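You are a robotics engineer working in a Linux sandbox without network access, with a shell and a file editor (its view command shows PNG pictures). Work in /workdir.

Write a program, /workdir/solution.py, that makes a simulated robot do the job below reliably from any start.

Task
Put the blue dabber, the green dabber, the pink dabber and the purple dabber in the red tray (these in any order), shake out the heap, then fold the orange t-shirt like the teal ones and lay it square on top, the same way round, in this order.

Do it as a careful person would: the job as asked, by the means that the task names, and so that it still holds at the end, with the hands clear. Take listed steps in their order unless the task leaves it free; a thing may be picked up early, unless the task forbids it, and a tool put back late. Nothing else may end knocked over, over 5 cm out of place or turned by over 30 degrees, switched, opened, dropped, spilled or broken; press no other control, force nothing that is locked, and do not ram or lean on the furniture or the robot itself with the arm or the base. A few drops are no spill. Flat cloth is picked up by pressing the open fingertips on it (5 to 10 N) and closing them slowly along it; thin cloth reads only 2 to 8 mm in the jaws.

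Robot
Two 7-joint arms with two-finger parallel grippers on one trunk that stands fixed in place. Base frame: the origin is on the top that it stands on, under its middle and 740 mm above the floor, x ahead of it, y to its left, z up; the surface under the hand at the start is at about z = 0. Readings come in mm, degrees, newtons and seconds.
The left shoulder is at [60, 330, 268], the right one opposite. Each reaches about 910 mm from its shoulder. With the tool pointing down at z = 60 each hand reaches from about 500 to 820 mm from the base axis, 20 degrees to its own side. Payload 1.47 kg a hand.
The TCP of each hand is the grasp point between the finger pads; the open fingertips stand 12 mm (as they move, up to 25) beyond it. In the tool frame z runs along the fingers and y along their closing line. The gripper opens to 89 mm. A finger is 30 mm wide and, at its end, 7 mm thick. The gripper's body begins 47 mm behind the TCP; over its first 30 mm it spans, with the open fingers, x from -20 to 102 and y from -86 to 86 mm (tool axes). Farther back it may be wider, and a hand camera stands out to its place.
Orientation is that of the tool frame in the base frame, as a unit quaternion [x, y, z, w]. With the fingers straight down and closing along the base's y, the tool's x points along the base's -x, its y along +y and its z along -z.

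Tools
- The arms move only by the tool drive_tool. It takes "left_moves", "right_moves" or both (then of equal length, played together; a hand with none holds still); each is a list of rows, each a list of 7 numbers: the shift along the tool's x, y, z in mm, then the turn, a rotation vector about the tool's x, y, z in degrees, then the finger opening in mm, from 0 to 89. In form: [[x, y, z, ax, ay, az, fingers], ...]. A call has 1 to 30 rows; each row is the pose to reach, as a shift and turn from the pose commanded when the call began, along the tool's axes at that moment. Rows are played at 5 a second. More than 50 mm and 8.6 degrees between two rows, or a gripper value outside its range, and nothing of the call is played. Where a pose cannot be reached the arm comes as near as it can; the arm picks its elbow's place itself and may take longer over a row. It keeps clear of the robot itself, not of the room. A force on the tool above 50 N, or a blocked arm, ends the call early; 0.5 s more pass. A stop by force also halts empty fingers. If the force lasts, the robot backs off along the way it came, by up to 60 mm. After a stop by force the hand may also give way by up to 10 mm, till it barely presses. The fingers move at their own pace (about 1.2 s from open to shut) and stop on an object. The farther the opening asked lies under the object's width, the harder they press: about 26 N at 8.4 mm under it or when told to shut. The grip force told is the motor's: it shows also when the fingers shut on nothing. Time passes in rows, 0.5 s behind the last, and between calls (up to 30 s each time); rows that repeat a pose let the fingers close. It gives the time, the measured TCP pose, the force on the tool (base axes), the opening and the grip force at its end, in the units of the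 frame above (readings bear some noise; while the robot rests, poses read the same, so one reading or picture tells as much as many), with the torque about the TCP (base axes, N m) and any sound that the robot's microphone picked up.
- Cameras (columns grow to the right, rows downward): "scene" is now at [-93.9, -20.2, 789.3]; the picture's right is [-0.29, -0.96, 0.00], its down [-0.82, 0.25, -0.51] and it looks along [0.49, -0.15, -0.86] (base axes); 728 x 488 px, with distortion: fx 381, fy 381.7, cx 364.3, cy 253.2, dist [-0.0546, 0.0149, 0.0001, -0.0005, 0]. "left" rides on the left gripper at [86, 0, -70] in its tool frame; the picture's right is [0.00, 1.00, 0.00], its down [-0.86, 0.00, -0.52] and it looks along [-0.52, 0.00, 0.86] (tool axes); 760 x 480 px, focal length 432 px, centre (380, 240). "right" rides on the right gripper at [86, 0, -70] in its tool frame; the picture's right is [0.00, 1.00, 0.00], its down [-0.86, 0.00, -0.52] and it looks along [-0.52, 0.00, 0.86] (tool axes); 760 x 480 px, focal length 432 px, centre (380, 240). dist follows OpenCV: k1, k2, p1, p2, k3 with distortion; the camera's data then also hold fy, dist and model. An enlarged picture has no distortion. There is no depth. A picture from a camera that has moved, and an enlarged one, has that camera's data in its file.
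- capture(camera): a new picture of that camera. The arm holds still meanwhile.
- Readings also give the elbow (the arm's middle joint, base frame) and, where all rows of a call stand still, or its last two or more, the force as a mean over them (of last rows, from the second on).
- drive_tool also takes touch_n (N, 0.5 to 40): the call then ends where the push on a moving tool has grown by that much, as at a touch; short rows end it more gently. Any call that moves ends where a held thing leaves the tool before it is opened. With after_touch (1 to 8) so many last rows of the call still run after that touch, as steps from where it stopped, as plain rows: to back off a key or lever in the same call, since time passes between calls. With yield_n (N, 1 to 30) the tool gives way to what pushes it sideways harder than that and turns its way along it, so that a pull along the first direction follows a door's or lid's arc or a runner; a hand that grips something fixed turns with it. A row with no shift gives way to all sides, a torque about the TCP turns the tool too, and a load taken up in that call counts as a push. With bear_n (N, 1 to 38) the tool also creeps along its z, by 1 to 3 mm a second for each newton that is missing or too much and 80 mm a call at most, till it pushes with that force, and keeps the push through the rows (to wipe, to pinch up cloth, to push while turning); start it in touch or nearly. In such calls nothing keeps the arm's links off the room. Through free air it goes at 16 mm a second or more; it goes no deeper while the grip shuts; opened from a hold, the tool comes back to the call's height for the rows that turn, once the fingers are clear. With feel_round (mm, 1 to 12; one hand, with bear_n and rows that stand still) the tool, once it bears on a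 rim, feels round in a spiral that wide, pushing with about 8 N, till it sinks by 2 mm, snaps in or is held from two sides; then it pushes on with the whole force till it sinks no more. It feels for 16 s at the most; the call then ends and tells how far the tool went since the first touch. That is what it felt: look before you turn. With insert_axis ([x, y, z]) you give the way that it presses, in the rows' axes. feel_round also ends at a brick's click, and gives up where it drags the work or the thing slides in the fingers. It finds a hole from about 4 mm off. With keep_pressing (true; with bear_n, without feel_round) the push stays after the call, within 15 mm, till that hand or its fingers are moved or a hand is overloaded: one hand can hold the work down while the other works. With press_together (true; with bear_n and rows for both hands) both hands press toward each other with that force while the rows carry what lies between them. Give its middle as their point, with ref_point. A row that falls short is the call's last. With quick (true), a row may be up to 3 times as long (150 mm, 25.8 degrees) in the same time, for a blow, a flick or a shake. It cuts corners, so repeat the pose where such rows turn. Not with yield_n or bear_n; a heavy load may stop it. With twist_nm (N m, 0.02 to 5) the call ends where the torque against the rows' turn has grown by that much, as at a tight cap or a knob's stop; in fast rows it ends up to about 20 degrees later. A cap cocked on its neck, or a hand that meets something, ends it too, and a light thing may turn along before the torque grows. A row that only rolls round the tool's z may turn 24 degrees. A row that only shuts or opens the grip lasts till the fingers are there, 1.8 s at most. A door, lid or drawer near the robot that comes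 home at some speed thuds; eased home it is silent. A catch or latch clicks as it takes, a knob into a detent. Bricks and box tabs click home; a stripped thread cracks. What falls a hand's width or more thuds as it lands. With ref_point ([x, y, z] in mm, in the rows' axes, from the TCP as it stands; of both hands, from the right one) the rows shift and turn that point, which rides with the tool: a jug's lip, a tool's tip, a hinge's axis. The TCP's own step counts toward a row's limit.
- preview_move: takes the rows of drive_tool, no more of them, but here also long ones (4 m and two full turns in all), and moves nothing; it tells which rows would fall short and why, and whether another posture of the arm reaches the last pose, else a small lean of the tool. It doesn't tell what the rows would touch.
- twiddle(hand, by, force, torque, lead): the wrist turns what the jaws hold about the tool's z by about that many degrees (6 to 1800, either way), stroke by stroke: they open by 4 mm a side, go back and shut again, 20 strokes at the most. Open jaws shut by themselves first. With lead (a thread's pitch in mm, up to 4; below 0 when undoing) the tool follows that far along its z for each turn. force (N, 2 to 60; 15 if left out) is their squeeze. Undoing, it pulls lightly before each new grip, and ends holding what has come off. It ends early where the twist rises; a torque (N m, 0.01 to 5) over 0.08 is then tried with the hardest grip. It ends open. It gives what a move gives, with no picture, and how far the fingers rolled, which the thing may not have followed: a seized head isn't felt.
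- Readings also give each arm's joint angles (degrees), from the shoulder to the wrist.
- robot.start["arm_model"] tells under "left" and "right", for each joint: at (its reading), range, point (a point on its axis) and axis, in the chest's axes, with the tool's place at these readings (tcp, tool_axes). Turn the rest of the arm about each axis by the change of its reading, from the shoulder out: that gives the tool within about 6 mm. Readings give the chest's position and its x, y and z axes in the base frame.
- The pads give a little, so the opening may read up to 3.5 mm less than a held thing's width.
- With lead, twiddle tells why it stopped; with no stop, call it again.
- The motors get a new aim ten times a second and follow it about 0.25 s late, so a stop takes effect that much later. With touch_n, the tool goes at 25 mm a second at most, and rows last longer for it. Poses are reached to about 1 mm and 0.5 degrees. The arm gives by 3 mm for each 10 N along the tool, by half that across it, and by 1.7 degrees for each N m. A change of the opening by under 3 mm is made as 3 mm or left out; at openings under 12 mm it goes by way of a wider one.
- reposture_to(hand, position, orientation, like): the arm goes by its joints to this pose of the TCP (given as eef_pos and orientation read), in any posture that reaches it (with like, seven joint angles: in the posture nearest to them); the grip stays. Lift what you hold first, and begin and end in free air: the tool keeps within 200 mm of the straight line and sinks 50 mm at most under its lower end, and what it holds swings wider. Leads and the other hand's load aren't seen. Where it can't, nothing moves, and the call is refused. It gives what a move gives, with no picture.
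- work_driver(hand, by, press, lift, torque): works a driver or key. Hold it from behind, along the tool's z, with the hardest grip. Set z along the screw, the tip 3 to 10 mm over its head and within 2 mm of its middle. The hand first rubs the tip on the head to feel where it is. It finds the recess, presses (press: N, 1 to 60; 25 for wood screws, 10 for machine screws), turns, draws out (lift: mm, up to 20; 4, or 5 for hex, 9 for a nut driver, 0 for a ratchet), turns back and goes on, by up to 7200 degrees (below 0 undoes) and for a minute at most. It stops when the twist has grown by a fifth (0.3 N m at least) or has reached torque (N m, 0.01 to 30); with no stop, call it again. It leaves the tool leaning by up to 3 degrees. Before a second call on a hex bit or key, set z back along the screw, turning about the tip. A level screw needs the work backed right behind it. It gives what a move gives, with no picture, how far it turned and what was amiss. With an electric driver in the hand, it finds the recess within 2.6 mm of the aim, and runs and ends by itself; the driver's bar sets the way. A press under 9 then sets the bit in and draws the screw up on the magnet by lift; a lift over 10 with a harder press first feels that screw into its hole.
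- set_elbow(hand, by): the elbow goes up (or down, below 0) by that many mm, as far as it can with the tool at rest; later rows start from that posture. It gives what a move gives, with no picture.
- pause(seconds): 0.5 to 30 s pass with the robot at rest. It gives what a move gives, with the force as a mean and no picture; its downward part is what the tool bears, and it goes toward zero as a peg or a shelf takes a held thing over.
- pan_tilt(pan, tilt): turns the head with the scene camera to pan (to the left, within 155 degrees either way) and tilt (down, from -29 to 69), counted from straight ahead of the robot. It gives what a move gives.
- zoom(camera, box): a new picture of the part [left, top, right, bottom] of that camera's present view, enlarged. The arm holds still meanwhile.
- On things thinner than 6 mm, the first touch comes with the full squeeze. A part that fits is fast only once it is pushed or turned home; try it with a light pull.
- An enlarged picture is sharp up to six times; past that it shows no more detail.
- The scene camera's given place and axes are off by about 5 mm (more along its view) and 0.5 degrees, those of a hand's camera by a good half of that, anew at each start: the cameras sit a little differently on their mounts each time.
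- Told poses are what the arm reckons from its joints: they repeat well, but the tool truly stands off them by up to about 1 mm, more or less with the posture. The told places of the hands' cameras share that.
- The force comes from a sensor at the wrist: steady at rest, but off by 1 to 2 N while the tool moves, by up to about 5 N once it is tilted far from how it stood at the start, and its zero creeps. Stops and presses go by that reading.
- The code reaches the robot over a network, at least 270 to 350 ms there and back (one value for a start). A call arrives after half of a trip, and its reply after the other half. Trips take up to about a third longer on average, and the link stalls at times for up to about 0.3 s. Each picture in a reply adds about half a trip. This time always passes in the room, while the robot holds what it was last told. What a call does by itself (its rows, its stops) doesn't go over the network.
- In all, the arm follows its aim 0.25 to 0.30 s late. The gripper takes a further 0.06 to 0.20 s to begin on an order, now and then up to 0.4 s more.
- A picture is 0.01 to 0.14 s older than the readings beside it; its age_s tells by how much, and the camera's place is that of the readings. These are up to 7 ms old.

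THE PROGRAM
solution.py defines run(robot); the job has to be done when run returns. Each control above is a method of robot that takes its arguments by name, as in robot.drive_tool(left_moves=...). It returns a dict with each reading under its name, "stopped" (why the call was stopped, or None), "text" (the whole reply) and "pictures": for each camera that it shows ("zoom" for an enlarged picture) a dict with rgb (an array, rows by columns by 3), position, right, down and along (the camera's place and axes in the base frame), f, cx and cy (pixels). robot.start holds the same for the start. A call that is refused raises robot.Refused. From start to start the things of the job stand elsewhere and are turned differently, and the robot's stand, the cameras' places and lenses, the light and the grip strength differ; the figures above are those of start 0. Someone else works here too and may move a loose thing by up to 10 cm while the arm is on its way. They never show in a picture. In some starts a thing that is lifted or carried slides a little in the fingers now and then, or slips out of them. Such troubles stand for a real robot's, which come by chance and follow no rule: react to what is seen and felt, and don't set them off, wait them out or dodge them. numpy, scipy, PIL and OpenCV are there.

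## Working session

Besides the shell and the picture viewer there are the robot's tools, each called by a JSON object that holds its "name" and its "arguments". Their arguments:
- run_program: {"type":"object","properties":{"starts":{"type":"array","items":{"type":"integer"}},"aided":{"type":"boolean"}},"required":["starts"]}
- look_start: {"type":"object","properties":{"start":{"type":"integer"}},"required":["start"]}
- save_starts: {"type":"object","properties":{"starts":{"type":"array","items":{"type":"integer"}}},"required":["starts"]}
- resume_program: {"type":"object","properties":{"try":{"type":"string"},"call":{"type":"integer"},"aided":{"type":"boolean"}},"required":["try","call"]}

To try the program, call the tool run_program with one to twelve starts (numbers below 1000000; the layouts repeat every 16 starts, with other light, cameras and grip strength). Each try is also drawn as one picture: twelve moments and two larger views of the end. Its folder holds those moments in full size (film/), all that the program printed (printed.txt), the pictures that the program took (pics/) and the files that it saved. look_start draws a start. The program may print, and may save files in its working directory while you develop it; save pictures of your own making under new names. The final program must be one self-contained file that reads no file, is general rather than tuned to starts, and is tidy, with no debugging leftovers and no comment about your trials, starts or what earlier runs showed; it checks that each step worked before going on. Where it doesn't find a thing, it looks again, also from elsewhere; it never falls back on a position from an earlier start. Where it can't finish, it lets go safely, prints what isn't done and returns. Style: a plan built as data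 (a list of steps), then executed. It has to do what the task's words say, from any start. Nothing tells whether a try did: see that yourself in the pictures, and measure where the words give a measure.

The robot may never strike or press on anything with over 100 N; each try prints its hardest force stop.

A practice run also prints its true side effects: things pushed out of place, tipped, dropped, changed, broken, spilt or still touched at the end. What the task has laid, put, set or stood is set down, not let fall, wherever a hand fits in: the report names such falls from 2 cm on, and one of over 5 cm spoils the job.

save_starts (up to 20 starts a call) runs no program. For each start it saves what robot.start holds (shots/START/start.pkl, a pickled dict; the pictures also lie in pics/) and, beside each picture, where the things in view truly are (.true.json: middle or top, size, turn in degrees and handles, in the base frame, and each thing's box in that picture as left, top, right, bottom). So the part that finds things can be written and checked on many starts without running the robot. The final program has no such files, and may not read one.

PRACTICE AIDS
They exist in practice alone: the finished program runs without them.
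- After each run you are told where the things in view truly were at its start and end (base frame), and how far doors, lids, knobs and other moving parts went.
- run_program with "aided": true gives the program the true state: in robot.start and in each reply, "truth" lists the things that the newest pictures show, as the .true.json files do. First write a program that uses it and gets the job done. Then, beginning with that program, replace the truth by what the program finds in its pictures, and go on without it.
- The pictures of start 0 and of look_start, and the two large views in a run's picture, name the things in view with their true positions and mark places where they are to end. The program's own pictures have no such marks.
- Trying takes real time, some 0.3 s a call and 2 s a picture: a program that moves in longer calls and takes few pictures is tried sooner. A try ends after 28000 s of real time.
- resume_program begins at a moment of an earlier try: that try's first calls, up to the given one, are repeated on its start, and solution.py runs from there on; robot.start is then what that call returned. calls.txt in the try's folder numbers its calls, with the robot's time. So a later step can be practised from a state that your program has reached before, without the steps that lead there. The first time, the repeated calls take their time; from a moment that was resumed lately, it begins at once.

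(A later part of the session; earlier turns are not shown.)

```bash
cd /workdir && cat src/3_eyes.py src/4_survey.py
```

```text
# ------------------------------------------------------------------------------------------- cameras

HEAD_TILT = 62.0
HUES = {"red": (-6, 11, 0.42), "green": (82, 140, 0.28), "teal": (143, 191, 0.27), "blue": (192, 228, 0.30),
        "purple": (-115, -42, 0.22), "pink": (-41, -3, 0.20)}      # lowest hue, highest hue, least saturation


def disc(radius):
    return cv2.getStructuringElement(cv2.MORPH_ELLIPSE, (2 * radius + 1, 2 * radius + 1))


def morph(mask, operation, radius):
    return cv2.morphologyEx(mask.astype(np.uint8), operation, disc(radius)) > 0


def blobs(mask, least=1):
    """The connected parts of a mask with at least that many pixels, the largest first."""
    labels, _ = ndimage.label(mask)
    areas = np.bincount(labels.ravel())[1:]
    return [labels == i + 1 for i in np.argsort(-areas)[:12] if areas[i] >= least]


class Colours:
    """Colour classes of an image."""

    def __init__(self, rgb):
        self.rgb = rgb
        hsv = cv2.cvtColor(cv2.GaussianBlur(rgb.astype(np.float32) / 255, (0, 0), 0.8), cv2.COLOR_RGB2HSV)
        self.hue, self.saturation, self.value = (hsv[..., 0] + 120) % 360 - 120, hsv[..., 1], hsv[..., 2]

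    def band(self, low, high, saturation):
        return (self.hue >= low) & (self.hue <= high) & (self.saturation >= saturation) & (self.value > 0.14)

    def usual(self, mask, hue, saturation):
        """The median hue and saturation of a class; the given ones where too little of it shows."""
        if mask.sum() < 500:
            return hue, saturation
        return np.median(self.hue[mask]), np.median(self.saturation[mask])

    def wood(self):
        return self.usual(self.band(27, 62, 0.15) & (self.value > 0.4), 38, 0.35)

    def orange(self):
        """Cloth and wood are near in hue, so the line is drawn between the two as this picture shows them."""
        wood_hue, wood_saturation = self.wood()
        hue, saturation = self.usual(self.band(12, min(27, wood_hue - 9), wood_saturation + 0.12), 18, 0.65)
        return self.band(max(9.5, hue - 9), hue + min(0.33 * (wood_hue - hue), 8),
                         wood_saturation + 0.25 * (saturation - wood_saturation))

    def named(self, colour):
        low, high, saturation = HUES[colour]
        if colour in ("red", "pink"):
            border = self.usual(self.band(-6, 11, 0.55), 3, 0)[0] - 7
            low, high = (border, high) if colour == "red" else (low, border)
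        return morph(self.band(low, high, saturation), cv2.MORPH_OPEN, 1)

    def print_yellow(self):
        return self.band(31, 62, 0.55)

    def print_blue(self):
        """In the shade the blue of the shirts' print is nearly grey."""
        return (self.rgb[..., 2] > 0.95 * self.rgb[..., :2].max(-1)) & (self.value > 0.2)

    def black(self):
        return (self.value < 0.42 * np.percentile(self.value, 75)) & ~self.band(*HUES["teal"])


class View(Colours):
    """A picture with its camera; fix is a small turn (radians) and shift that correct the camera's place."""

    def __init__(self, picture, fix=(0.0,) * 6):
        super().__init__(picture["rgb"])
        self.picture = picture
        self.focal = np.array([picture["f"], picture.get("fy", picture["f"])])
        self.centre = np.array([picture["cx"], picture["cy"]]) - 0.5
        self.radial = np.asarray(picture.get("dist", (0, 0)))[:2]
        self.correct(fix)

    def correct(self, fix):
        self.position = np.asarray(self.picture["position"]) + fix[3:]
        self.axes = Rotation.from_rotvec(fix[:3]).apply([self.picture[key] for key in ("right", "down", "along")])

    def stretch(self, flat):
        square = np.minimum((flat ** 2).sum(-1, keepdims=True), 4)
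        return 1 + self.radial[0] * square + self.radial[1] * square ** 2

    def pixels(self, points):
        seen = (np.asarray(points, float) - self.position) @ self.axes.T
        flat = seen[..., :2] / np.maximum(seen[..., 2:], 10)
        return self.centre + self.focal * flat * self.stretch(flat)

    def on_plane(self, pixels, z):
        """Where the rays of pixels meet the level z."""
        flat = bent = (np.asarray(pixels, float) - self.centre) / self.focal
        for _ in range(4):
            flat = bent / self.stretch(flat)
        rays = at_height(flat, 1) @ self.axes
        return (self.position + rays * (z - self.position[2]) / np.minimum(rays[..., 2:], -1e-3))[..., :2]

    def middle(self, mask, z):
        return self.on_plane(np.argwhere(mask).mean(0)[::-1], z)

    def silhouette(self, parts):
        """The pixels covered by a body made of convex parts."""
        image = np.zeros(self.hue.shape, np.uint8)
        for points in parts:
            hull = cv2.convexHull(np.round(self.pixels(points) * 8).astype(np.int32))
            cv2.fillConvexPoly(image, hull, 1, shift=3)
        return image > 0


class Map(Colours):
    """A view laid out on the level z as seen from above, one pixel to the mm, between two corners."""

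    def __init__(self, view, z, low, high):
        self.high, self.z, self.eye = np.round(high), z, view.position
        rows, columns = np.round(self.high - low).astype(int)
        grid = self.places(np.stack(np.mgrid[:rows, :columns], -1))
        source = view.pixels(at_height(grid, z)).astype(np.float32)
        super().__init__(cv2.remap(view.rgb, source[..., 0], source[..., 1], cv2.INTER_LINEAR))

    def places(self, cells):
        return self.high - cells

    def points(self, mask):
        return self.places(np.argwhere(mask))

    def raised(self, points, z):
        """Where things that show at these points stand if they are on the level z instead."""
        return self.eye[:2] + (points - self.eye[:2]) * (self.eye[2] - z) / (self.eye[2] - self.z)

    def sample(self, image, points):
        cells = np.moveaxis(self.high - np.asarray(points, float), -1, 0)
        return ndimage.map_coordinates(image.astype(np.float32, copy=False), cells, order=1)

    def outline(self, mask):
        contours, _ = cv2.findContours(mask.astype(np.uint8), cv2.RETR_EXTERNAL, cv2.CHAIN_APPROX_NONE)
        return self.places(max(contours, key=len)[:, 0, ::-1])


class Eyes:
    def __init__(self, robot):
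        self.robot = robot
        self.fix = np.zeros(6)
        self.pan = self.whole = None

    def hand(self, hand):
        return View(self.robot.capture(camera=hand)["pictures"][hand])

    def scene(self):
        self.whole = View(self.robot.capture(camera="scene")["pictures"]["scene"], self.fix)
        return self.whole

    def face(self, pan):
        if pan != self.pan:
            self.robot.pan_tilt(pan=pan, tilt=HEAD_TILT)
            self.pan = pan
            self.scene()

    def zoom(self, low, high, z=0.0):
        """An enlarged scene picture of the rectangle between two corners."""
        corners = self.whole.pixels(at_height(list(product(*zip(low, high))), z))
        size = np.array(self.whole.hue.shape[::-1])
        half = size * min((np.ptp(corners, axis=0) / size).max(), 1) / 2
        middle = np.clip((corners.min(0) + corners.max(0)) / 2, half, size - half)
        box = [int(round(v)) for v in (*(middle - half), *(middle + half))]
        return View(self.robot.zoom(camera="scene", box=box)["pictures"]["zoom"], self.fix)

    def map(self, low, high, z):
        return Map(self.zoom(low, high, z), z, low, high)


def climb(score, start, steps, halvings=4):
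    """A pattern search for the highest score near start; gives the values and their score."""
    values, steps = np.array(start, float), np.array(steps, float)
    best = score(values)
    for _ in range(halvings):
        for _ in range(40):
            before = best
            for step in (*np.diag(steps), *np.diag(-steps)):
                value = score(values + step)
                if value > best:
                    values, best = values + step, value
            if best == before:
                break
        steps /= 2
    return values, best


def bounding_box(points, heading, trim=0.5, height=0.0):
    """The tightest box round points that is turned by at most 45 degrees from heading."""
    points = points[::max(1, len(points) // 6000)]

    def limits(angle):
        return np.percentile(Frame(np.zeros(2), angle).local(points), [trim, 100 - trim], axis=0)

    for spread, step in ((45, 3), (3, 0.25)):
        heading = min(heading + np.arange(-spread, spread, step), key=lambda a: np.ptp(limits(a), axis=0).prod())
    span = limits(heading)
    return Box(Frame(np.zeros(2), heading).world(span.mean(0)), heading, np.ptp(span, axis=0), height)


# -------------------------------------------------------------------------------------------- survey

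TABLE_DEPTH = 850.0
FOLDED_SIZE = np.array([229.0, 189.0])
PILE_HEIGHT, PILE_TOP = 42.0, 33.0      # at its collar end, and at its print
FOLD_BULGE = 8.0                        # a fold reaches this far beyond the edge that is seen from the near side


class Job:
    """The robot and what has been found out so far."""

    def __init__(self, robot):
        self.arms, self.eyes = Arms(robot), Eyes(robot)
        self.far_edge = None
        self.tray = self.palette = self.pile = None
        self.stowed = {}        # colour: place of each dabber that is in the tray
        self.let_go_at = []     # where the hands last let go of the unfolded shirt
        self.heading = 0.0      # of the flat shirt, from its hem to its collar


def table_edge(view, axis, span, across):
    """Where the wood ends along a base axis, searched outward over span: the sharpest fall in yellowness."""
    along = np.arange(*span, np.sign(span[1] - span[0]) * 2.0)
    grid = np.stack(np.meshgrid(along, np.arange(*across, 5.0), indexing="ij"), -1)
    source = view.pixels(at_height(grid[..., ::1 - 2 * axis], 0)).astype(np.float32)
    rgb = cv2.remap(view.rgb, source[..., 0], source[..., 1], cv2.INTER_LINEAR, borderMode=cv2.BORDER_REPLICATE)
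    yellowness = np.median(np.log((rgb[..., 1] + 5.0) / (rgb[..., 2] + 5.0)), axis=1)
    fall = -ndimage.gaussian_filter1d(yellowness, 3, order=1)
    if fall.max() < 0.008:
        raise Setback("the table's edge is not in view")
    return along[np.argmax(fall)]


def survey_room(job):
    """Finds the table's far edge, and the walls that stand at its back and left edges."""
    job.arms.park()
    job.eyes.face(0)
    view = job.eyes.scene()
    job.far_edge = table_edge(view, 0, (400, 850), (-400, 400))
    job.arms.back_wall = job.far_edge - TABLE_DEPTH
    job.arms.side_wall = table_edge(view, 1, (560, 950), (job.far_edge - 300, job.far_edge - 20))


def calibrate_scene_camera(job):
    """Corrects the scene camera's place by where it sees the near edge of the shut fingertips."""
    arms, eyes = job.arms, job.eyes
    eyes.fix = np.zeros(6)
    sightings = []
    for x, y in ((280, 130), (job.far_edge - 150, 130), (job.far_edge - 100, 170), (240, 110)):
        if len(sightings) >= 4:
            break
        above = {hand: Pose([x, y * SIDE[hand]], HOVER + 25, 180) for hand in HANDS}
        arms.move(above, above, above, shift=70)
        for hand in HANDS:
            state = arms.measured(hand, 0)
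            edge = state[:3] - tool_pose(state)[1].apply([FINGER_WIDTH / 2, 0, 0])
            view = eyes.zoom(edge[:2] - 60, edge[:2] + 60, edge[2])
            near = Map(view, edge[2], edge[:2] - 40, edge[:2] + 40)
            for fingers in blobs(morph(near.black(), cv2.MORPH_OPEN, 1), 250)[:1]:
                points = near.points(fingers)
                end = points[points[:, 0] < points[:, 0].min() + 3]
                seen = [end[:, 0].min() - 0.5, (end[:, 1].min() + end[:, 1].max()) / 2, edge[2]]
                if 8 <= np.ptp(end[:, 1]) <= 16:
                    sightings.append((view, view.pixels(seen), edge))

    def misses(fix):
        for view, *_ in sightings:
            view.correct(fix)
        return np.concatenate([view.on_plane(pixel, edge[2]) - edge[:2] for view, pixel, edge in sightings])

    if len(sightings) < 3:
        raise Setback("the scene camera does not see the fingertips")
    usual = np.array([0.01, 0.01, 0.01, 5, 5, 7])
    found = least_squares(lambda v: np.r_[misses(v * usual), v], np.zeros(6), loss="soft_l1", f_scale=2).x * usual
    note("calibration", misses(np.zeros(6)), misses(found), found / usual)  #DEV
    if np.median(np.abs(misses(found))) > 3:
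        raise Setback("the sightings of the fingertips disagree")
    eyes.fix = found
    survey_room(job)


def see_pile(job, middle):
    """The top shirt of the teal pile near a place, heading from collar to fold. Its print marks its middle line."""
    top = job.eyes.map(middle - 190, middle + 190, PILE_TOP)
    shirts = blobs(ndimage.binary_fill_holes(top.named("teal")), 20000)
    water = blobs(top.named("blue") & shirts[0], 600) if shirts else None
    if not water:
        return None
    centre, _, heading = cv2.fitEllipse(cv2.convexHull(top.points(water[0]).astype(np.float32)))
    points = top.points(shirts[0])
    if (centre - points.mean(0)) @ unit(heading) < 0:
        heading += 180
    frame = Frame(np.array(centre), wrap(heading))
    local = frame.local(points)
    fold = local[np.abs(local[:, 1]) < 50, 0].max() + FOLD_BULGE
    note("pile", frame.world([fold - FOLDED_SIZE[0] / 2, 0]), frame.heading, fold)  #DEV
    return Box(frame.world([fold - FOLDED_SIZE[0] / 2, 0]), frame.heading, FOLDED_SIZE, PILE_HEIGHT)


def pile_is_covered(job):
    top = job.eyes.map(job.pile.origin - 150, job.pile.origin + 150, PILE_TOP)
    return np.count_nonzero(job.pile.distance(top.points(top.orange())) < -15) > 1500


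def find_pile(job):
    """While the orange shirt lies on the pile, the pile is taken to be where it was seen before."""
    if job.pile and pile_is_covered(job):
        return
    for look in (lambda: job.eyes.zoom((100, -100), (job.far_edge, job.arms.side_wall)), job.eyes.scene,
                 lambda: job.eyes.hand("left")):
        view = look()
        for teal in blobs(view.named("teal"), 1500)[:2]:
            pile = see_pile(job, view.middle(teal, PILE_TOP))
            if pile:
                job.pile = pile
                return
    raise Setback("the teal pile is nowhere to be seen")


def find_palette(job):
    """The white palette, which the shirt has to stay clear of. Only a pale patch of its size counts."""
    table = job.eyes.map((200, -620), (job.far_edge - 12, -60), 6)
    for patch in blobs(morph(table.saturation < 0.5 * table.wood()[1], cv2.MORPH_OPEN, 4), 9000):
        box = bounding_box(table.points(patch), 0)
        if 110 < box.size.min() and box.size.max() < 185 and box.origin[0] > 290:
            job.palette = box
    note("palette", job.palette)  #DEV


def survey_things(job):
    job.arms.park()
    job.eyes.face(0)
    seek_tray(job)
    find_palette(job)
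    find_pile(job)
```

```bash
cd /workdir && cat src/5_dabbers.py src/6_cloth.py
```

```text
# ------------------------------------------------------------------------------------------- dabbers

DABBERS = ("blue", "green", "pink", "purple")
DABBER_PARTS = ((16.5, 0, 20), (7.5, 20, 43), (10.0, 43, 53))       # radius, from, to along its axis
TRAY_SIZE, TRAY_RIM, TRAY_FLOOR = np.array([140.0, 160.0]), 30.0, 4.0
KNOB_GRIP_Z, LYING_GRIP_Z = 33.0, 10.0
DABBER_LEAN = -14.0     # lets the hand set a dabber upright close to its own shoulder


@dataclass
class Dabber:
    xy: np.ndarray      # the middle of its wide foot
    lying: float = None  # the heading from foot to knob if it has fallen over


def dabber_body(xy, lying=None):
    ring = unit(np.arange(0, 360, 20)).T
    parts = [np.vstack([at_height(radius * ring, z) for z in ends]) for radius, *ends in DABBER_PARTS]
    if lying is None:
        return [part + [*xy, TRAY_FLOOR] for part in parts]
    turn = Rotation.from_euler("yz", [95, lying], degrees=True)
    return [turn.apply(part - [0, 0, 10]) + [*xy, 19] for part in parts]


def overlap(a, b):
    return np.count_nonzero(a & b) / max(np.count_nonzero(a | b), 1)


def find_dabber(job, view, colour, close=False):
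    """The dabber of that colour in a view, or None. From close by it also tells how a fallen one lies."""
    mask = morph(view.named(colour), cv2.MORPH_CLOSE, 3)
    cloth = view.named("teal") | view.orange()
    best, found = 0.35, None
    for blob in blobs(mask, 40)[:4]:
        start = view.middle(blob, 26)
        around = morph(blob, cv2.MORPH_DILATE, 6) & ~morph(blob, cv2.MORPH_DILATE, 3)
        if not 0 < start[0] < job.far_edge + 10 or (colour == "blue" and cloth[around].mean() > 0.5):
            continue
        xy, score = climb(lambda v: overlap(view.silhouette(dabber_body(v)), blob), start, [4, 4])
        options = [(score + 0.06, Dabber(xy))]
        if close and score < 0.8:
            for heading in range(0, 360, 60):
                v, fit = climb(lambda v: overlap(view.silhouette(dabber_body(v[:2], v[2])), blob),
                               [*(view.middle(blob, 18) - 9 * unit(heading)), heading], [4, 4, 16], 3)
                options.append((fit, Dabber(v[:2], v[2])))
        note("dabber", colour, [(round(s, 2), d) for s, d in options])  #DEV
        for score, dabber in options:
            if score > best:
                best, found = score, dabber
    return found


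def seek_dabber(job, colour):
    """Looks over the table with the scene camera, then from several places with the hands' cameras."""
    for low, high in (((100, -620), (job.far_edge, -100)), ((60, -450), (job.far_edge, 450))):
        dabber = find_dabber(job, job.eyes.zoom(low, high), colour)
        if dabber:
            return dabber
    for hand, direction in (("right", 0), ("right", -35), ("right", 40), ("left", -40), ("left", 0)):
        job.arms.park([other for other in HANDS if other != hand])
        job.arms.travel(hand, Pose(SHOULDER[hand] + 420 * unit(direction), 280, 180 + direction, lean=10))
        dabber = find_dabber(job, job.eyes.hand(hand), colour)
        if dabber:
            return dabber
    raise Setback(f"the {colour} dabber is nowhere to be seen")


def find_tray(view, expected=None):
    """Fits the tray to the red in a view; only bare wood counts against it, so it may be partly hidden."""
    red = blobs(morph(view.named("red"), cv2.MORPH_OPEN, 2), 800)
    if not red:
        return None
    wood = view.band(20, 62, 0.7 * view.wood()[1]) & ~view.black()
    evidence = np.any(red, axis=0) * 1.0 - wood - 0.1

    def score(v):
        box = Box(v[:2], v[2], TRAY_SIZE)
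        rim = (box.corners(-12)[:, None] + 12 * unit(np.arange(0, 360, 30)).T).reshape(-1, 2)
        return evidence[view.silhouette([np.vstack([at_height(rim, 2), at_height(rim, TRAY_RIM)])])].sum()

    starts = [[*view.middle(red[0], 15), heading] for heading in (-45, 0, 45, 90)]
    if expected:
        starts = [[*expected.origin, expected.heading], [*starts[0][:2], expected.heading]]
    v, _ = max((climb(score, start, [8, 8, 8]) for start in starts), key=lambda result: result[1])
    note("tray", v)  #DEV
    return Box(v[:2], v[2], TRAY_SIZE, TRAY_RIM)


def seek_tray(job):
    job.tray = (find_tray(job.eyes.zoom((100, -620), (job.far_edge, -100)))
                or find_tray(job.eyes.hand("right")) or find_tray(job.eyes.scene()))
    if not job.tray:
        raise Setback("the red tray is nowhere to be seen")


def free_slot(job, hand):
    """The free quarter of the tray that is nearest to the shoulder, or else the roomiest one."""
    slots = job.tray.world(list(product((-30, 30), (-36, 36))))
    room = [min([norm(slot - xy) for xy in job.stowed.values()] + [48]) for slot in slots]
    return max(zip(slots, room), key=lambda s: 100 * s[1] - norm(s[0] - SHOULDER[hand]))[0]


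def pick_dabber(job, hand, colour, dabber):
    """Takes the dabber by its knob, or by its foot if it lies. Gives the pose of the grip."""
    arms = job.arms
    for _ in range(4):
        if dabber.lying is None:
            grip = Pose(dabber.xy, KNOB_GRIP_Z, 180 + bearing(hand, dabber.xy), 46, DABBER_LEAN)
        else:
            yaw = dabber.lying + easiest_half_turns(hand, [(dabber.xy, dabber.lying)])
            grip = Pose(dabber.xy, LYING_GRIP_Z, yaw, 56, 0)
        while arm_triangle(hand, at_height(grip.xy, HOVER), grip.lean)[1] > 630:
            grip.lean += 1
        above = Pose(grip.xy, HOVER - 10, grip.yaw, grip.opening, grip.lean)
        if norm(arms.tip(hand) - at_height(above.xy, above.z)) < 20:
            break
        arms.travel(hand, above)
        dabber = find_dabber(job, job.eyes.hand(hand), colour, close=True)
        if not dabber:
            raise Setback(f"the {colour} dabber is no longer there")
    else:
        raise Setback(f"the {colour} dabber does not stay in place")
    arms.move(*[{hand: above}] * (1 + int(abs(arms.width(hand) - grip.opening) / 15)))
    if arms.move({hand: Pose(grip.xy, 62, grip.yaw, grip.opening, grip.lean)}) or arms.move({hand: grip}, touch_n=5):
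        raise Setback(f"the fingers met something beside the {colour} dabber")
    grip.opening = 8 if dabber.lying is None else 20
    arms.move({hand: grip})
    if arms.width(hand) < grip.opening + 4:
        raise Setback(f"the fingers missed the {colour} dabber")
    return grip


def stow_dabber(job, colour):
    arms = job.arms
    job.stowed.pop(colour, None)
    arms.park()
    seek_tray(job)
    dabber = seek_dabber(job, colour)
    if job.tray.distance(dabber.xy) < -12:
        job.stowed[colour] = dabber.xy
        return
    hand = min(HANDS, key=lambda hand: max(norm(xy - SHOULDER[hand]) for xy in (dabber.xy, job.tray.origin)))
    grip = pick_dabber(job, hand, colour, dabber)
    rolled, carry_z = roll(hand, grip.xy, grip.yaw), grip.z + 72

    def holding(xy, z, opening=grip.opening):
        needed = arms.least_lean(hand, at_height(xy, z))
        lean = min(needed, grip.lean) if needed <= 0 else needed
        return {hand: Pose(xy, z, rolled + 180 + bearing(hand, xy), opening, lean)}

    way = [holding(grip.xy, carry_z)]
    for _ in range(3):
        slot = free_slot(job, hand)
        arms.move(*way, holding(slot, carry_z), shift=35)
        way, before = [], job.tray
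        now = find_tray(job.eyes.hand(hand), before)
        if not now or norm(now.world(before.local(slot)) - slot) < 10:
            break
        job.tray, job.stowed = now, {name: now.world(before.local(xy)) for name, xy in job.stowed.items()}
    if arms.width(hand) < grip.opening + 3:
        raise Setback(f"the {colour} dabber slipped out of the fingers")
    arms.move(holding(slot, grip.z + 20), shift=30)
    arms.move(holding(slot, grip.z - 5), shift=2.5, touch_n=2.5)
    z, opening = arms.tip(hand)[2], arms.width(hand) + 18
    arms.move(holding(slot, z, opening))
    arms.move(holding(slot, 70, opening), holding(slot, HOVER, opening), shift=30)
    job.stowed[colour] = slot


def check_dabbers(job):
    """Looks at the tray again, and fetches any dabber that is not in it."""
    for _ in range(3):
        job.arms.park()
        seek_tray(job)
        view = job.eyes.zoom(job.tray.origin - 110, job.tray.origin + 110)
        places = {colour: (find_dabber(job, view, colour) or seek_dabber(job, colour)).xy for colour in DABBERS}
        job.stowed = {colour: xy for colour, xy in places.items() if job.tray.distance(xy) < -12}
        if len(job.stowed) == len(DABBERS):
            return
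        for colour in set(DABBERS) - set(job.stowed):
            stow_dabber(job, colour)
    raise Setback("not all dabbers are in the tray")


# ----------------------------------------------------------------------------- seeing and pinching cloth

CLOTH_Z = 4.0
SHIRT_LENGTH, SHIRT_WIDTH = 440.0, 316.0


class Cloth:
    """The orange shirt as the scene camera shows it on the level z, between two corners."""

    def __init__(self, eyes, low, high, z=CLOTH_Z):
        self.window = low, high, z
        self.map = eyes.map(*self.window)
        tray = morph(morph(self.map.named("red"), cv2.MORPH_OPEN, 12), cv2.MORPH_DILATE, 4)
        self.orange = morph(self.map.orange() & ~tray, cv2.MORPH_OPEN, 2)
        printed = self.map.print_yellow() | self.map.named("blue")
        parts = blobs(morph(self.orange, cv2.MORPH_CLOSE, 3), 5000)
        if not parts:
            raise Setback("the orange t-shirt is not in view")
        hull = np.zeros(printed.shape, np.uint8)
        cv2.fillConvexPoly(hull, cv2.convexHull(np.argwhere(parts[0])[:, ::-1].astype(np.int32)), 1)
        self.mask = blobs(ndimage.binary_fill_holes(morph(parts[0] | printed & (hull > 0), cv2.MORPH_CLOSE, 3)))[0]
        self.points, self.outline = self.map.points(self.mask), self.map.outline(self.mask)
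        self.middle = self.points.mean(0)
        self.shows_print = np.count_nonzero(self.map.named("blue") & self.mask) > 400
        self.whole = not (self.mask[[0, -1]].any() or self.mask[:, [0, -1]].any())

    def covers(self, points):
        return self.map.sample(self.mask, points) > 0.5

    def edge(self, start, heading, breadth=10):
        """How far the cloth reaches from start along a heading, in the mean over a strip."""
        local = Frame(start, heading).local(self.points)
        reaches = [local[np.abs(local[:, 1] - across) < 1, 0].max(initial=0) for across in range(-breadth, breadth + 1, 2)]
        return float(np.median(reaches))

    def has_moved(self, eyes):
        """Arms in the way can only hide cloth, so it has moved if some shows where there was none."""
        now = eyes.map(*self.window)
        fresh = now.orange() & ~now.black() & ~morph(self.mask | self.orange | self.map.named("red"), cv2.MORPH_DILATE, 6)
        note("fresh", np.count_nonzero(morph(fresh, cv2.MORPH_OPEN, 3)))  #DEV
        return np.count_nonzero(morph(fresh, cv2.MORPH_OPEN, 3)) > 500


def see_shirt(job):
    """Looks at the middle of the table, then at all of it, then to either side."""
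    job.arms.park()
    middle, table = ((30, -340), (job.far_edge + 30, 340)), ((-100, -750), (job.far_edge + 80, job.arms.side_wall))
    for pan, window in ((0, middle), (0, table), (-40, table), (40, table)):
        job.eyes.face(pan)
        with suppress(Setback):
            cloth = Cloth(job.eyes, *window)
            if cloth.whole or window is table:
                return cloth
    raise Setback("the orange t-shirt is nowhere to be seen")


def clearance(job, points):
    """How far points are from the things that stand round the shirt."""
    return np.min([box.distance(points) - margin for box, margin in
                   ((job.pile, 8), (job.tray, 0), (job.palette, -5)) if box], axis=0)


@dataclass
class Grip:
    """The inner finger stands on the cloth at xy; the other closes on it from the heading outward.

    Heights count from the floor that the cloth lies on. dip tips the outer finger down.
    """
    xy: np.ndarray
    outward: float
    yaw: float
    opening: int = 40
    floor: float = 0.0
    dip: float = 0.0

    def pose(self, z, opening):
        outward = unit(self.outward)
        return Pose(self.xy + outward * max(opening, 5) / 2, self.floor + z, self.yaw, opening, tilt=-self.dip * outward)

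    def room(self, job):
        footprint = list(product(np.linspace(-14, self.opening + 14, 4), (-20, 0, 20)))
        return clearance(job, Frame(self.xy, self.outward).world(footprint)).min()

    def make_room(self, job, heading, limit):
        """Shifts the grip along a heading till the open fingers are clear of other things."""
        for _ in range(0, int(limit), 2):
            if self.room(job) > 3:
                return self
            self.xy = self.xy + 2 * unit(heading)
        raise Setback("there is no room for the fingers")


def holding(arms):
    return [hand for hand in HANDS if arms.width(hand) > arms.aim[hand][6] + 1.2]


def check_hold(arms, hands=HANDS):
    if set(hands) - set(holding(arms)):
        raise Setback("the fingers do not hold the cloth")


def pinch(job, cloth, grips, z=6, force=7, hover=HOVER, thickness=2.2):
    """Presses the open fingertips on the cloth and closes them slowly along it; a hand that misses bites deeper."""
    arms = job.arms

    def poses(height, shut=0.0):
        return {hand: grip.pose(height, grip.opening * (1 - shut)) for hand, grip in grips.items()}

    for hand, pose in poses(hover).items():
        arms.travel(hand, pose)
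    if cloth.has_moved(job.eyes):
        raise Setback("the shirt has been moved")
    arms.move(poses(hover), poses(hover), poses(z + 55), shift=35)
    for attempt in range(3):
        if attempt:
            arms.move(poses(z + 4), poses(z + 4), poses(z + 4), poses(z + 25))
            for grip in grips.values():
                grip.xy = grip.xy - 8 * unit(grip.outward)
            arms.move(poses(z + 25))
        level = z
        if arms.move(poses(z), touch_n=10):
            level = max(arms.tip(hand)[2] - grip.floor for hand, grip in grips.items())
            if level > z + 14:
                raise Setback("the fingers met something above the cloth")
        arms.move(*[poses(level, shut) for shut in (0, 0, 0, 0.17, 0.35, 0.52, 0.7, 1)], bear_n=min(force + 2 * attempt, 10))
        grips = {hand: grip for hand, grip in grips.items() if arms.width(hand) < thickness}
        if not grips:
            return
    raise Setback("the fingers do not get hold of the cloth")
```

```bash
cd /workdir && cat src/7_shake.py
```

```text
# --------------------------------------------------------------------------------------- shaking out

ROUNDS = 10
SHAKE_X = 330.0
HEM_BITE, HEM_INSET = 20.0, 22.0
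HALF_SHIRT = np.array([(0, 158, 35), (130, 160, 25), (265, 165, 25), (275, 200, 30), (335, 225, 35), (400, 140, 25),
                       (SHIRT_LENGTH, 55, 25)])        # its outline from the hem up: along, across, room wanted
FLAT_SHIRT = np.vstack([HALF_SHIRT, HALF_SHIRT * [1, -1, 1]])


class Pair:
    """Both hands holding the shirt side by side; the left hand is to the left of the heading.

    With jaws 0 they close along the line between the hands, with 90 across it.
    """

    def __init__(self, arms, points, later, jaws):
        self.arms = arms
        self.middle = (points["left"] + points["right"]) / 2
        self.heading = wrap(heading_of(points["left"] - points["right"]) - 90)
        self.span = norm(points["left"] - points["right"])
        self.turns = {}
        for hand in HANDS:
            stations = [(self.place(hand, middle, heading), heading + jaws)
                        for middle, heading in [(self.middle, self.heading), *later]]
            self.turns[hand] = jaws + easiest_half_turns(hand, stations)

    def place(self, hand, middle, heading):
        return middle + SIDE[hand] * self.span / 2 * unit(heading + 90)

    def strain(self, middle, heading):
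        return max(abs(roll(hand, self.place(hand, middle, heading), heading + self.turns[hand])) for hand in HANDS)

    def at(self, middle, heading, z):
        return {hand: Pose(self.place(hand, middle, heading), z, heading + self.turns[hand]) for hand in HANDS}

    def swing(self, first, last):
        """Waypoints from one (middle, heading, z) to another along which the hands keep their distance."""
        count = 1 + int(abs(last[1] - first[1]) / 15)
        return [self.at(*(a + (b - a) * k / count for a, b in zip(first, last))) for k in range(1, count + 1)]

    def carry(self, *waypoints, **options):
        self.arms.move(*waypoints, **options)
        check_hold(self.arms)

    def stretch(self, middle, z, widest, force, slack):
        """Parts the hands till the cloth pulls, then eases off."""
        self.arms.raise_elbows()
        self.span = widest
        self.carry(self.at(middle, 0, z), touch_n=force)
        self.span = norm((self.arms.tip("left") - self.arms.tip("right"))[:2]) - slack
        note("span", self.span + slack)  #DEV

    def shake(self, middle, z, rise):
        self.carry(*[self.at(middle, 0, z + rise * up) for up in (0, 1, 0, 1, 0, 0, 0)], shift=110)

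    def release(self, heading, stroke):
        """Opens, and strokes the edge that was held out along the heading."""
        tips = {hand: self.arms.tip(hand) for hand in HANDS}

        def poses(further, rise):
            return {hand: self.arms.pose(hand, xy=tip[:2] + further * unit(heading), z=tip[2] + rise, opening=22)
                    for hand, tip in tips.items()}

        self.arms.move(*[poses(4, 0)] * 3)
        self.arms.move(poses(4 + stroke, 0), poses(8 + stroke, 60), shift=12)


class Hanging:
    """The shirt hanging from the height z: its outline as (drop, across), and which side it shows the robot."""

    def __init__(self, view, middle, z):
        drop, across = np.mgrid[0:z - 15:2, -300:301:2]
        source = view.pixels(np.stack([middle[0] + 0 * drop, middle[1] + across, z - drop], -1)).astype(np.float32)

        def upright(mask):
            sheet = cv2.remap(mask.astype(np.uint8), source[..., 0], source[..., 1], cv2.INTER_NEAREST)
            return morph(sheet, cv2.MORPH_OPEN, 1)

        parts = blobs(morph(upright(view.orange() & ~view.black()), cv2.MORPH_CLOSE, 2), 2000)
        if not parts:
            raise Setback("the shirt does not hang from the hands")
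        cloth = parts[0]
        within = (np.maximum.accumulate(cloth, 1) & np.maximum.accumulate(cloth[:, ::-1], 1)[:, ::-1]
                  & np.maximum.accumulate(cloth[::-1], 0)[::-1])
        printed = (upright(view.print_blue()) & (drop > 15) | upright(view.print_yellow()) & (drop > 70)) & within
        self.shows_front = np.count_nonzero(printed) > 70
        self.outline = cv2.convexHull(np.stack([drop[cloth], across[cloth]], -1).astype(np.float32))[:, 0]
        self.outline = cv2.approxPolyDP(self.outline, 12, True)[:, 0].astype(float)
        note("print", np.count_nonzero(printed), self.outline.tolist())  #DEV


def roomiest_place(job, shape, wish, headings):
    """A frame near the wished place in which a shape has the most room.

    shape lists (along, across, room wanted); headings gives a cost for each heading that may be used.
    """
    shape = np.asarray(shape, float)
    origins = wish + np.array(list(product(range(-60, 61, 10), range(-120, 121, 5))), float)
    options = []
    for heading, cost in headings.items():
        points = origins[:, None] + Frame(np.zeros(2), heading).world(shape[:, :2])
        cramped = [(shape[:, 2] - clearance(job, points)) * shape[:, 2] / 30,
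                   3 * (points[..., 0] - job.far_edge + 22), 2 * (85 - points[..., 0]),
                   *[2 * (185 - np.linalg.norm(points - SHOULDER[hand], axis=-1)) for hand in HANDS]]
        costs = cost + (np.maximum(cramped, 0) ** 2).sum((0, 2)) + (origins - wish) ** 2 @ [0.1, 0.03]
        options.append((costs.min(), Frame(origins[np.argmin(costs)], heading)))
    note("place", min(options, key=lambda option: option[0]))  #DEV
    return min(options, key=lambda option: option[0])[1]


def free_middle(job):
    """The middle of the lane between the things to the left and to the right."""
    lanes = np.stack(np.meshgrid(np.arange(200, job.far_edge - 50, 20), np.arange(-80, 81, 5.0)), -1)
    return np.array([SHAKE_X, lanes[np.argmax(clearance(job, lanes).min(1)), 0, 1]])


def lay_front_up(job, pair, hanging, middle, z, sideways):
    """Draws the hanging shirt over the table while lowering it, so that it comes to lie on its back.

    Laid sideways, it can be taken up again with the hands changed over, which turns it round.
    """
    behind, mirror = (180, -1) if hanging.shows_front else (0, 1)
    half = min(hanging.outline[:, 0].max(), 300 if sideways else 380) / 2
    span = min(pair.span, 340)
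    shape = [(along - half, side * span / 2, room) for side in (1, -1) for along, room in ((0, 55), (50, 45))]
    shape += [(min(drop - half, half), mirror * across, 35) for drop, across in hanging.outline if drop > 110]
    headings = {heading + turn + behind: cost + 4 * turn ** 2 + 3 * max(pair.strain(middle, heading + turn) - 125, 0) ** 2
                for heading, cost in (((90, 0), (-98, 2000)) if sideways else ((0, 0),)) for turn in range(-12, 13, 4)}
    place = roomiest_place(job, shape, middle, headings)
    heading = place.heading - behind

    def drawn(share, height):
        return pair.at(place.world([half * (1 - 2 * share), 0]), heading, height)

    top = max(2 * half - 5, 200)
    pair.carry(*pair.swing((middle, 0, z), (place.world([half, 0]), heading, top + 80)))
    job.arms.raise_elbows()
    way = [drawn(0, top), drawn(0.3, 0.72 * top)]
    pair.span = span
    pair.carry(*way, drawn(0.6, 0.44 * top), drawn(0.9, 68), drawn(1, 14))
    job.let_go_at = [job.arms.tip(hand)[:2] for hand in HANDS]
    return place.heading + 180


def far_corners(job, cloth):
    """The two corners that lie farthest apart, above all sideways, but not the two that were held last."""
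    on_table = (clearance(job, cloth.points) > 25) & (cloth.points[:, 0] < job.far_edge - 15)
    raised = cloth.map.raised(cloth.points, PILE_HEIGHT + 10)
    free = np.vstack([cloth.points[on_table & (job.pile.distance(raised) > 45)], raised[job.pile.distance(raised) < -10]])
    if len(free) < 3000:
        raise Setback("the shirt lies on other things")
    corners = cv2.convexHull(free.astype(np.float32))[:, 0].astype(float)

    def merit(two):
        again = all(any(norm(corner - xy) < 80 for xy in job.let_go_at) for corner in two)
        return norm((two[0] - two[1]) * [0.7, 1]) * (0.5 if again else 1)

    return dict(zip(HANDS, sorted(max(combinations(corners, 2), key=merit), key=lambda corner: -corner[1])))


def spread_by_corners(job, cloth):
    """Lifts the shirt by two far corners, stretches and shakes it, and lays it down again."""
    corners = far_corners(job, cloth)
    points = {hand: xy + 32 * unit(heading_of(cloth.middle - xy)) for hand, xy in corners.items()}
    draw("corners", cloth.map, cloth.mask, dots=points.values())  #DEV
    middle, z = free_middle(job), 445
    pair = Pair(job.arms, points, [(middle, 0), (middle, 90)], jaws=0)
    grips = {hand: Grip(xy, pair.heading + 90 * SIDE[hand], pair.heading + pair.turns[hand], 44) for hand, xy in points.items()}
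    for hand, grip in grips.items():
        if job.pile.distance(corners[hand]) < 0:
            inside = job.pile.size / 2 - 25
            grip.xy, grip.floor = job.pile.world(np.clip(job.pile.local(grip.xy), -inside, inside)), PILE_HEIGHT
        else:
            grip.make_room(job, heading_of(cloth.middle - grip.xy), 60)
    pinch(job, cloth, grips, z=9, hover=HOVER + 30, thickness=1.5)
    pair.span = norm(grips["left"].xy - grips["right"].xy)
    lifted = ((grips["left"].xy + grips["right"].xy) / 2, pair.heading, 175)
    pair.carry(pair.at(*lifted), *pair.swing(lifted, (middle, 0, z)))
    pair.stretch(middle, z, 560, 3, 20)
    pair.shake(middle, z, 90)
    hanging = Hanging(job.eyes.scene(), middle, z)
    pair.release(lay_front_up(job, pair, hanging, middle, z, sideways=hanging.shows_front and pair.span < 435), 0)


def find_hem(cloth):
    """The two ends of the straight edge that has a seam running just inside it, or None."""
    shade = np.log(cloth.map.rgb[..., 1] + 10.0)
    outline = cv2.approxPolyDP(cloth.outline.astype(np.float32), 3, True)[:, 0].astype(float)
    best, hem = 0.0, None
    for a, b in combinations(outline, 2):
        length = norm(b - a)
        if not 0.7 * SHIRT_WIDTH < length < 1.08 * SHIRT_WIDTH:
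            continue
        if Frame(a, heading_of(b - a)).local(cloth.middle)[1] < 0:
            a, b = b, a
        cells = np.stack(np.meshgrid(np.arange(8, length - 8, 2), np.arange(-24, 60), indexing="ij"), -1)
        grid = Frame(a, heading_of(b - a)).world(cells)
        border = np.argmax(cloth.covers(grid), axis=1)
        level = (border > 0) & (border < 48) & (np.abs(np.gradient(ndimage.uniform_filter1d(border * 1.0, 5))) < 1)
        if level.mean() < 0.7:
            continue
        inward = np.minimum(border, 48)[:, None] + np.arange(32)
        strip = ndimage.uniform_filter(np.take_along_axis(cloth.map.sample(shade, grid), inward, 1), (7, 2))
        dip = (np.minimum(strip[:, :-8], strip[:, 8:]) - strip[:, 4:-4])[:, 4:20].max(1)
        seam = (dip > 0.05) & level
        score = 2 * (np.count_nonzero(seam) - np.count_nonzero(~level)) + 0.2 * length
        if seam.mean() > 0.65 and score > best:
            best, hem = score, (a, b)
    return hem


def lay_by_hem(job, cloth, hem):
    """Lifts the shirt by the hem, shakes it, and lays it flat on its front if it hangs the right way round."""
    edge = Frame((hem[0] + hem[1]) / 2, heading_of(hem[1] - hem[0]) + 90)
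    ends = []
    for side in (1, -1):
        across = side * (min(cloth.edge(edge.world([32, 0]), edge.heading + 90 * side, 4), 0.53 * SHIRT_WIDTH) - HEM_INSET)
        along = 40 + HEM_BITE - cloth.edge(edge.world([40, across]), edge.heading + 180, 6)
        ends.append(Grip(edge.world([along, across]), edge.heading + 180, 0).make_room(job, edge.heading - 90 * side, 70))
    heading = wrap(edge.heading + 180 * cloth.shows_print)
    heading += 180 * (abs(heading) > 112)
    grips = dict(zip(HANDS, sorted(ends, key=lambda grip: -grip.xy @ unit(heading + 90))))
    draw("hem", cloth.map, cloth.mask, dots=[grip.xy for grip in grips.values()])  #DEV

    place = roomiest_place(job, FLAT_SHIRT, [140, 0], {turn: 3 * turn ** 2 for turn in range(-15, 16, 3)})
    middle, z = free_middle(job), 525
    near, far = place.world([HEM_BITE, 0]), place.world([SHIRT_LENGTH, 0])
    pair = Pair(job.arms, {hand: grip.xy for hand, grip in grips.items()}, [(middle, 0), (near, place.heading)], jaws=90)
    note("heading", pair.heading, pair.span)  #DEV
    for hand, grip in grips.items():
        grip.yaw = pair.heading + pair.turns[hand]
    pinch(job, cloth, grips, z=7)
    pair.span -= 8
    pair.carry(pair.at(pair.middle + 40 * unit(edge.heading), pair.heading, 125), pair.at(middle, pair.heading, z),
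               *pair.swing((middle, pair.heading, z), (middle, 0, z)))
    pair.stretch(middle, z, SHIRT_WIDTH - 16, 2, 16)
    pair.shake(middle, z, 55)
    hanging = Hanging(job.eyes.scene(), middle, z)
    if hanging.shows_front:
        pair.carry(pair.at(far, place.heading, z - 20), pair.at(far, place.heading, 375), pair.at(near, place.heading, 11))
        pair.release(place.heading + 180, 40)
        job.heading = place.heading
    else:
        pair.release(lay_front_up(job, pair, hanging, middle, z, sideways=True), 25)


def flat_shirt(cloth, heading, folded=()):
    """The frame (middle of the hem, heading to the collar) of the shirt, if it lies flat on its front.

    folded names the sides (1 left, -1 right) that should be folded in. Gives None if it does not lie like that.
    """
    reach = np.array([(FOLDED_SIZE[1] - 3 if side in folded else SHIRT_WIDTH) / 2 for side in (1, -1)])
    if len(cloth.points) < 0.8 * SHIRT_LENGTH * reach.sum() or cloth.shows_print:
        return None
    frame, stations = Frame(cloth.middle, heading), np.arange(50, 400 if len(folded) == 2 else 240, 20)
    for _ in range(3):
        hem = [cloth.edge(frame.world([60, across]), frame.heading + 180) for across in reach * [0.65, -0.65]]
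        frame = Frame(frame.world([60 - np.mean(hem), 0]), frame.heading)
        left, right = (ndimage.median_filter([cloth.edge(frame.world([along, 0]), frame.heading + turn, 2)
                                              for along in stations], 5) for turn in (90, -90))
        slope, offset = np.polyfit(stations, (left - reach[0] - right + reach[1]) / 2, 1)
        frame = Frame(frame.world([0, offset]), frame.heading + np.degrees(np.arctan(slope)))
    shoulders = [(across, drop) for across, drop in ((-105, 32), (-55, 6), (0, 14), (55, 6), (105, 32))
                 if -reach[1] < across < reach[0]]
    top = [100 + cloth.edge(frame.world([100, across]), frame.heading) - SHIRT_LENGTH + drop for across, drop in shoulders]
    beyond = [np.percentile(side * frame.local(cloth.points)[:, 1], 99.9) - FOLDED_SIZE[1] / 2 for side in folded]
    note("flat?", frame.origin, round(frame.heading, 1), "hem", round(hem[0] - hem[1]), "widths", (left + right)[::3], "top", np.array(top), "beyond", np.array(beyond))  #DEV
    is_flat = (np.abs(left + right - reach.sum()).max() < (20 if folded else 28) and abs(hem[0] - hem[1]) < 22
               and np.abs(top).max() < 24 and max(beyond, default=0) < 15 and abs(frame.heading) < 25)
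    return frame if is_flat else None


def shake_out(job):
    """Shakes the shirt out, whatever its state, till it lies open and flat on its front."""
    for _ in range(ROUNDS):
        survey_things(job)
        cloth = see_shirt(job)
        if flat_shirt(cloth, job.heading):
            return
        if _ == ROUNDS - 1: draw("last", cloth.map, cloth.mask); break  #DEV
        hem = find_hem(cloth) if len(cloth.points) > 55000 else None
        if hem and clearance(job, hem).min() > -10:
            lay_by_hem(job, cloth, hem)
        else:
            spread_by_corners(job, cloth)
    raise Setback("the shirt does not come to lie flat")
```

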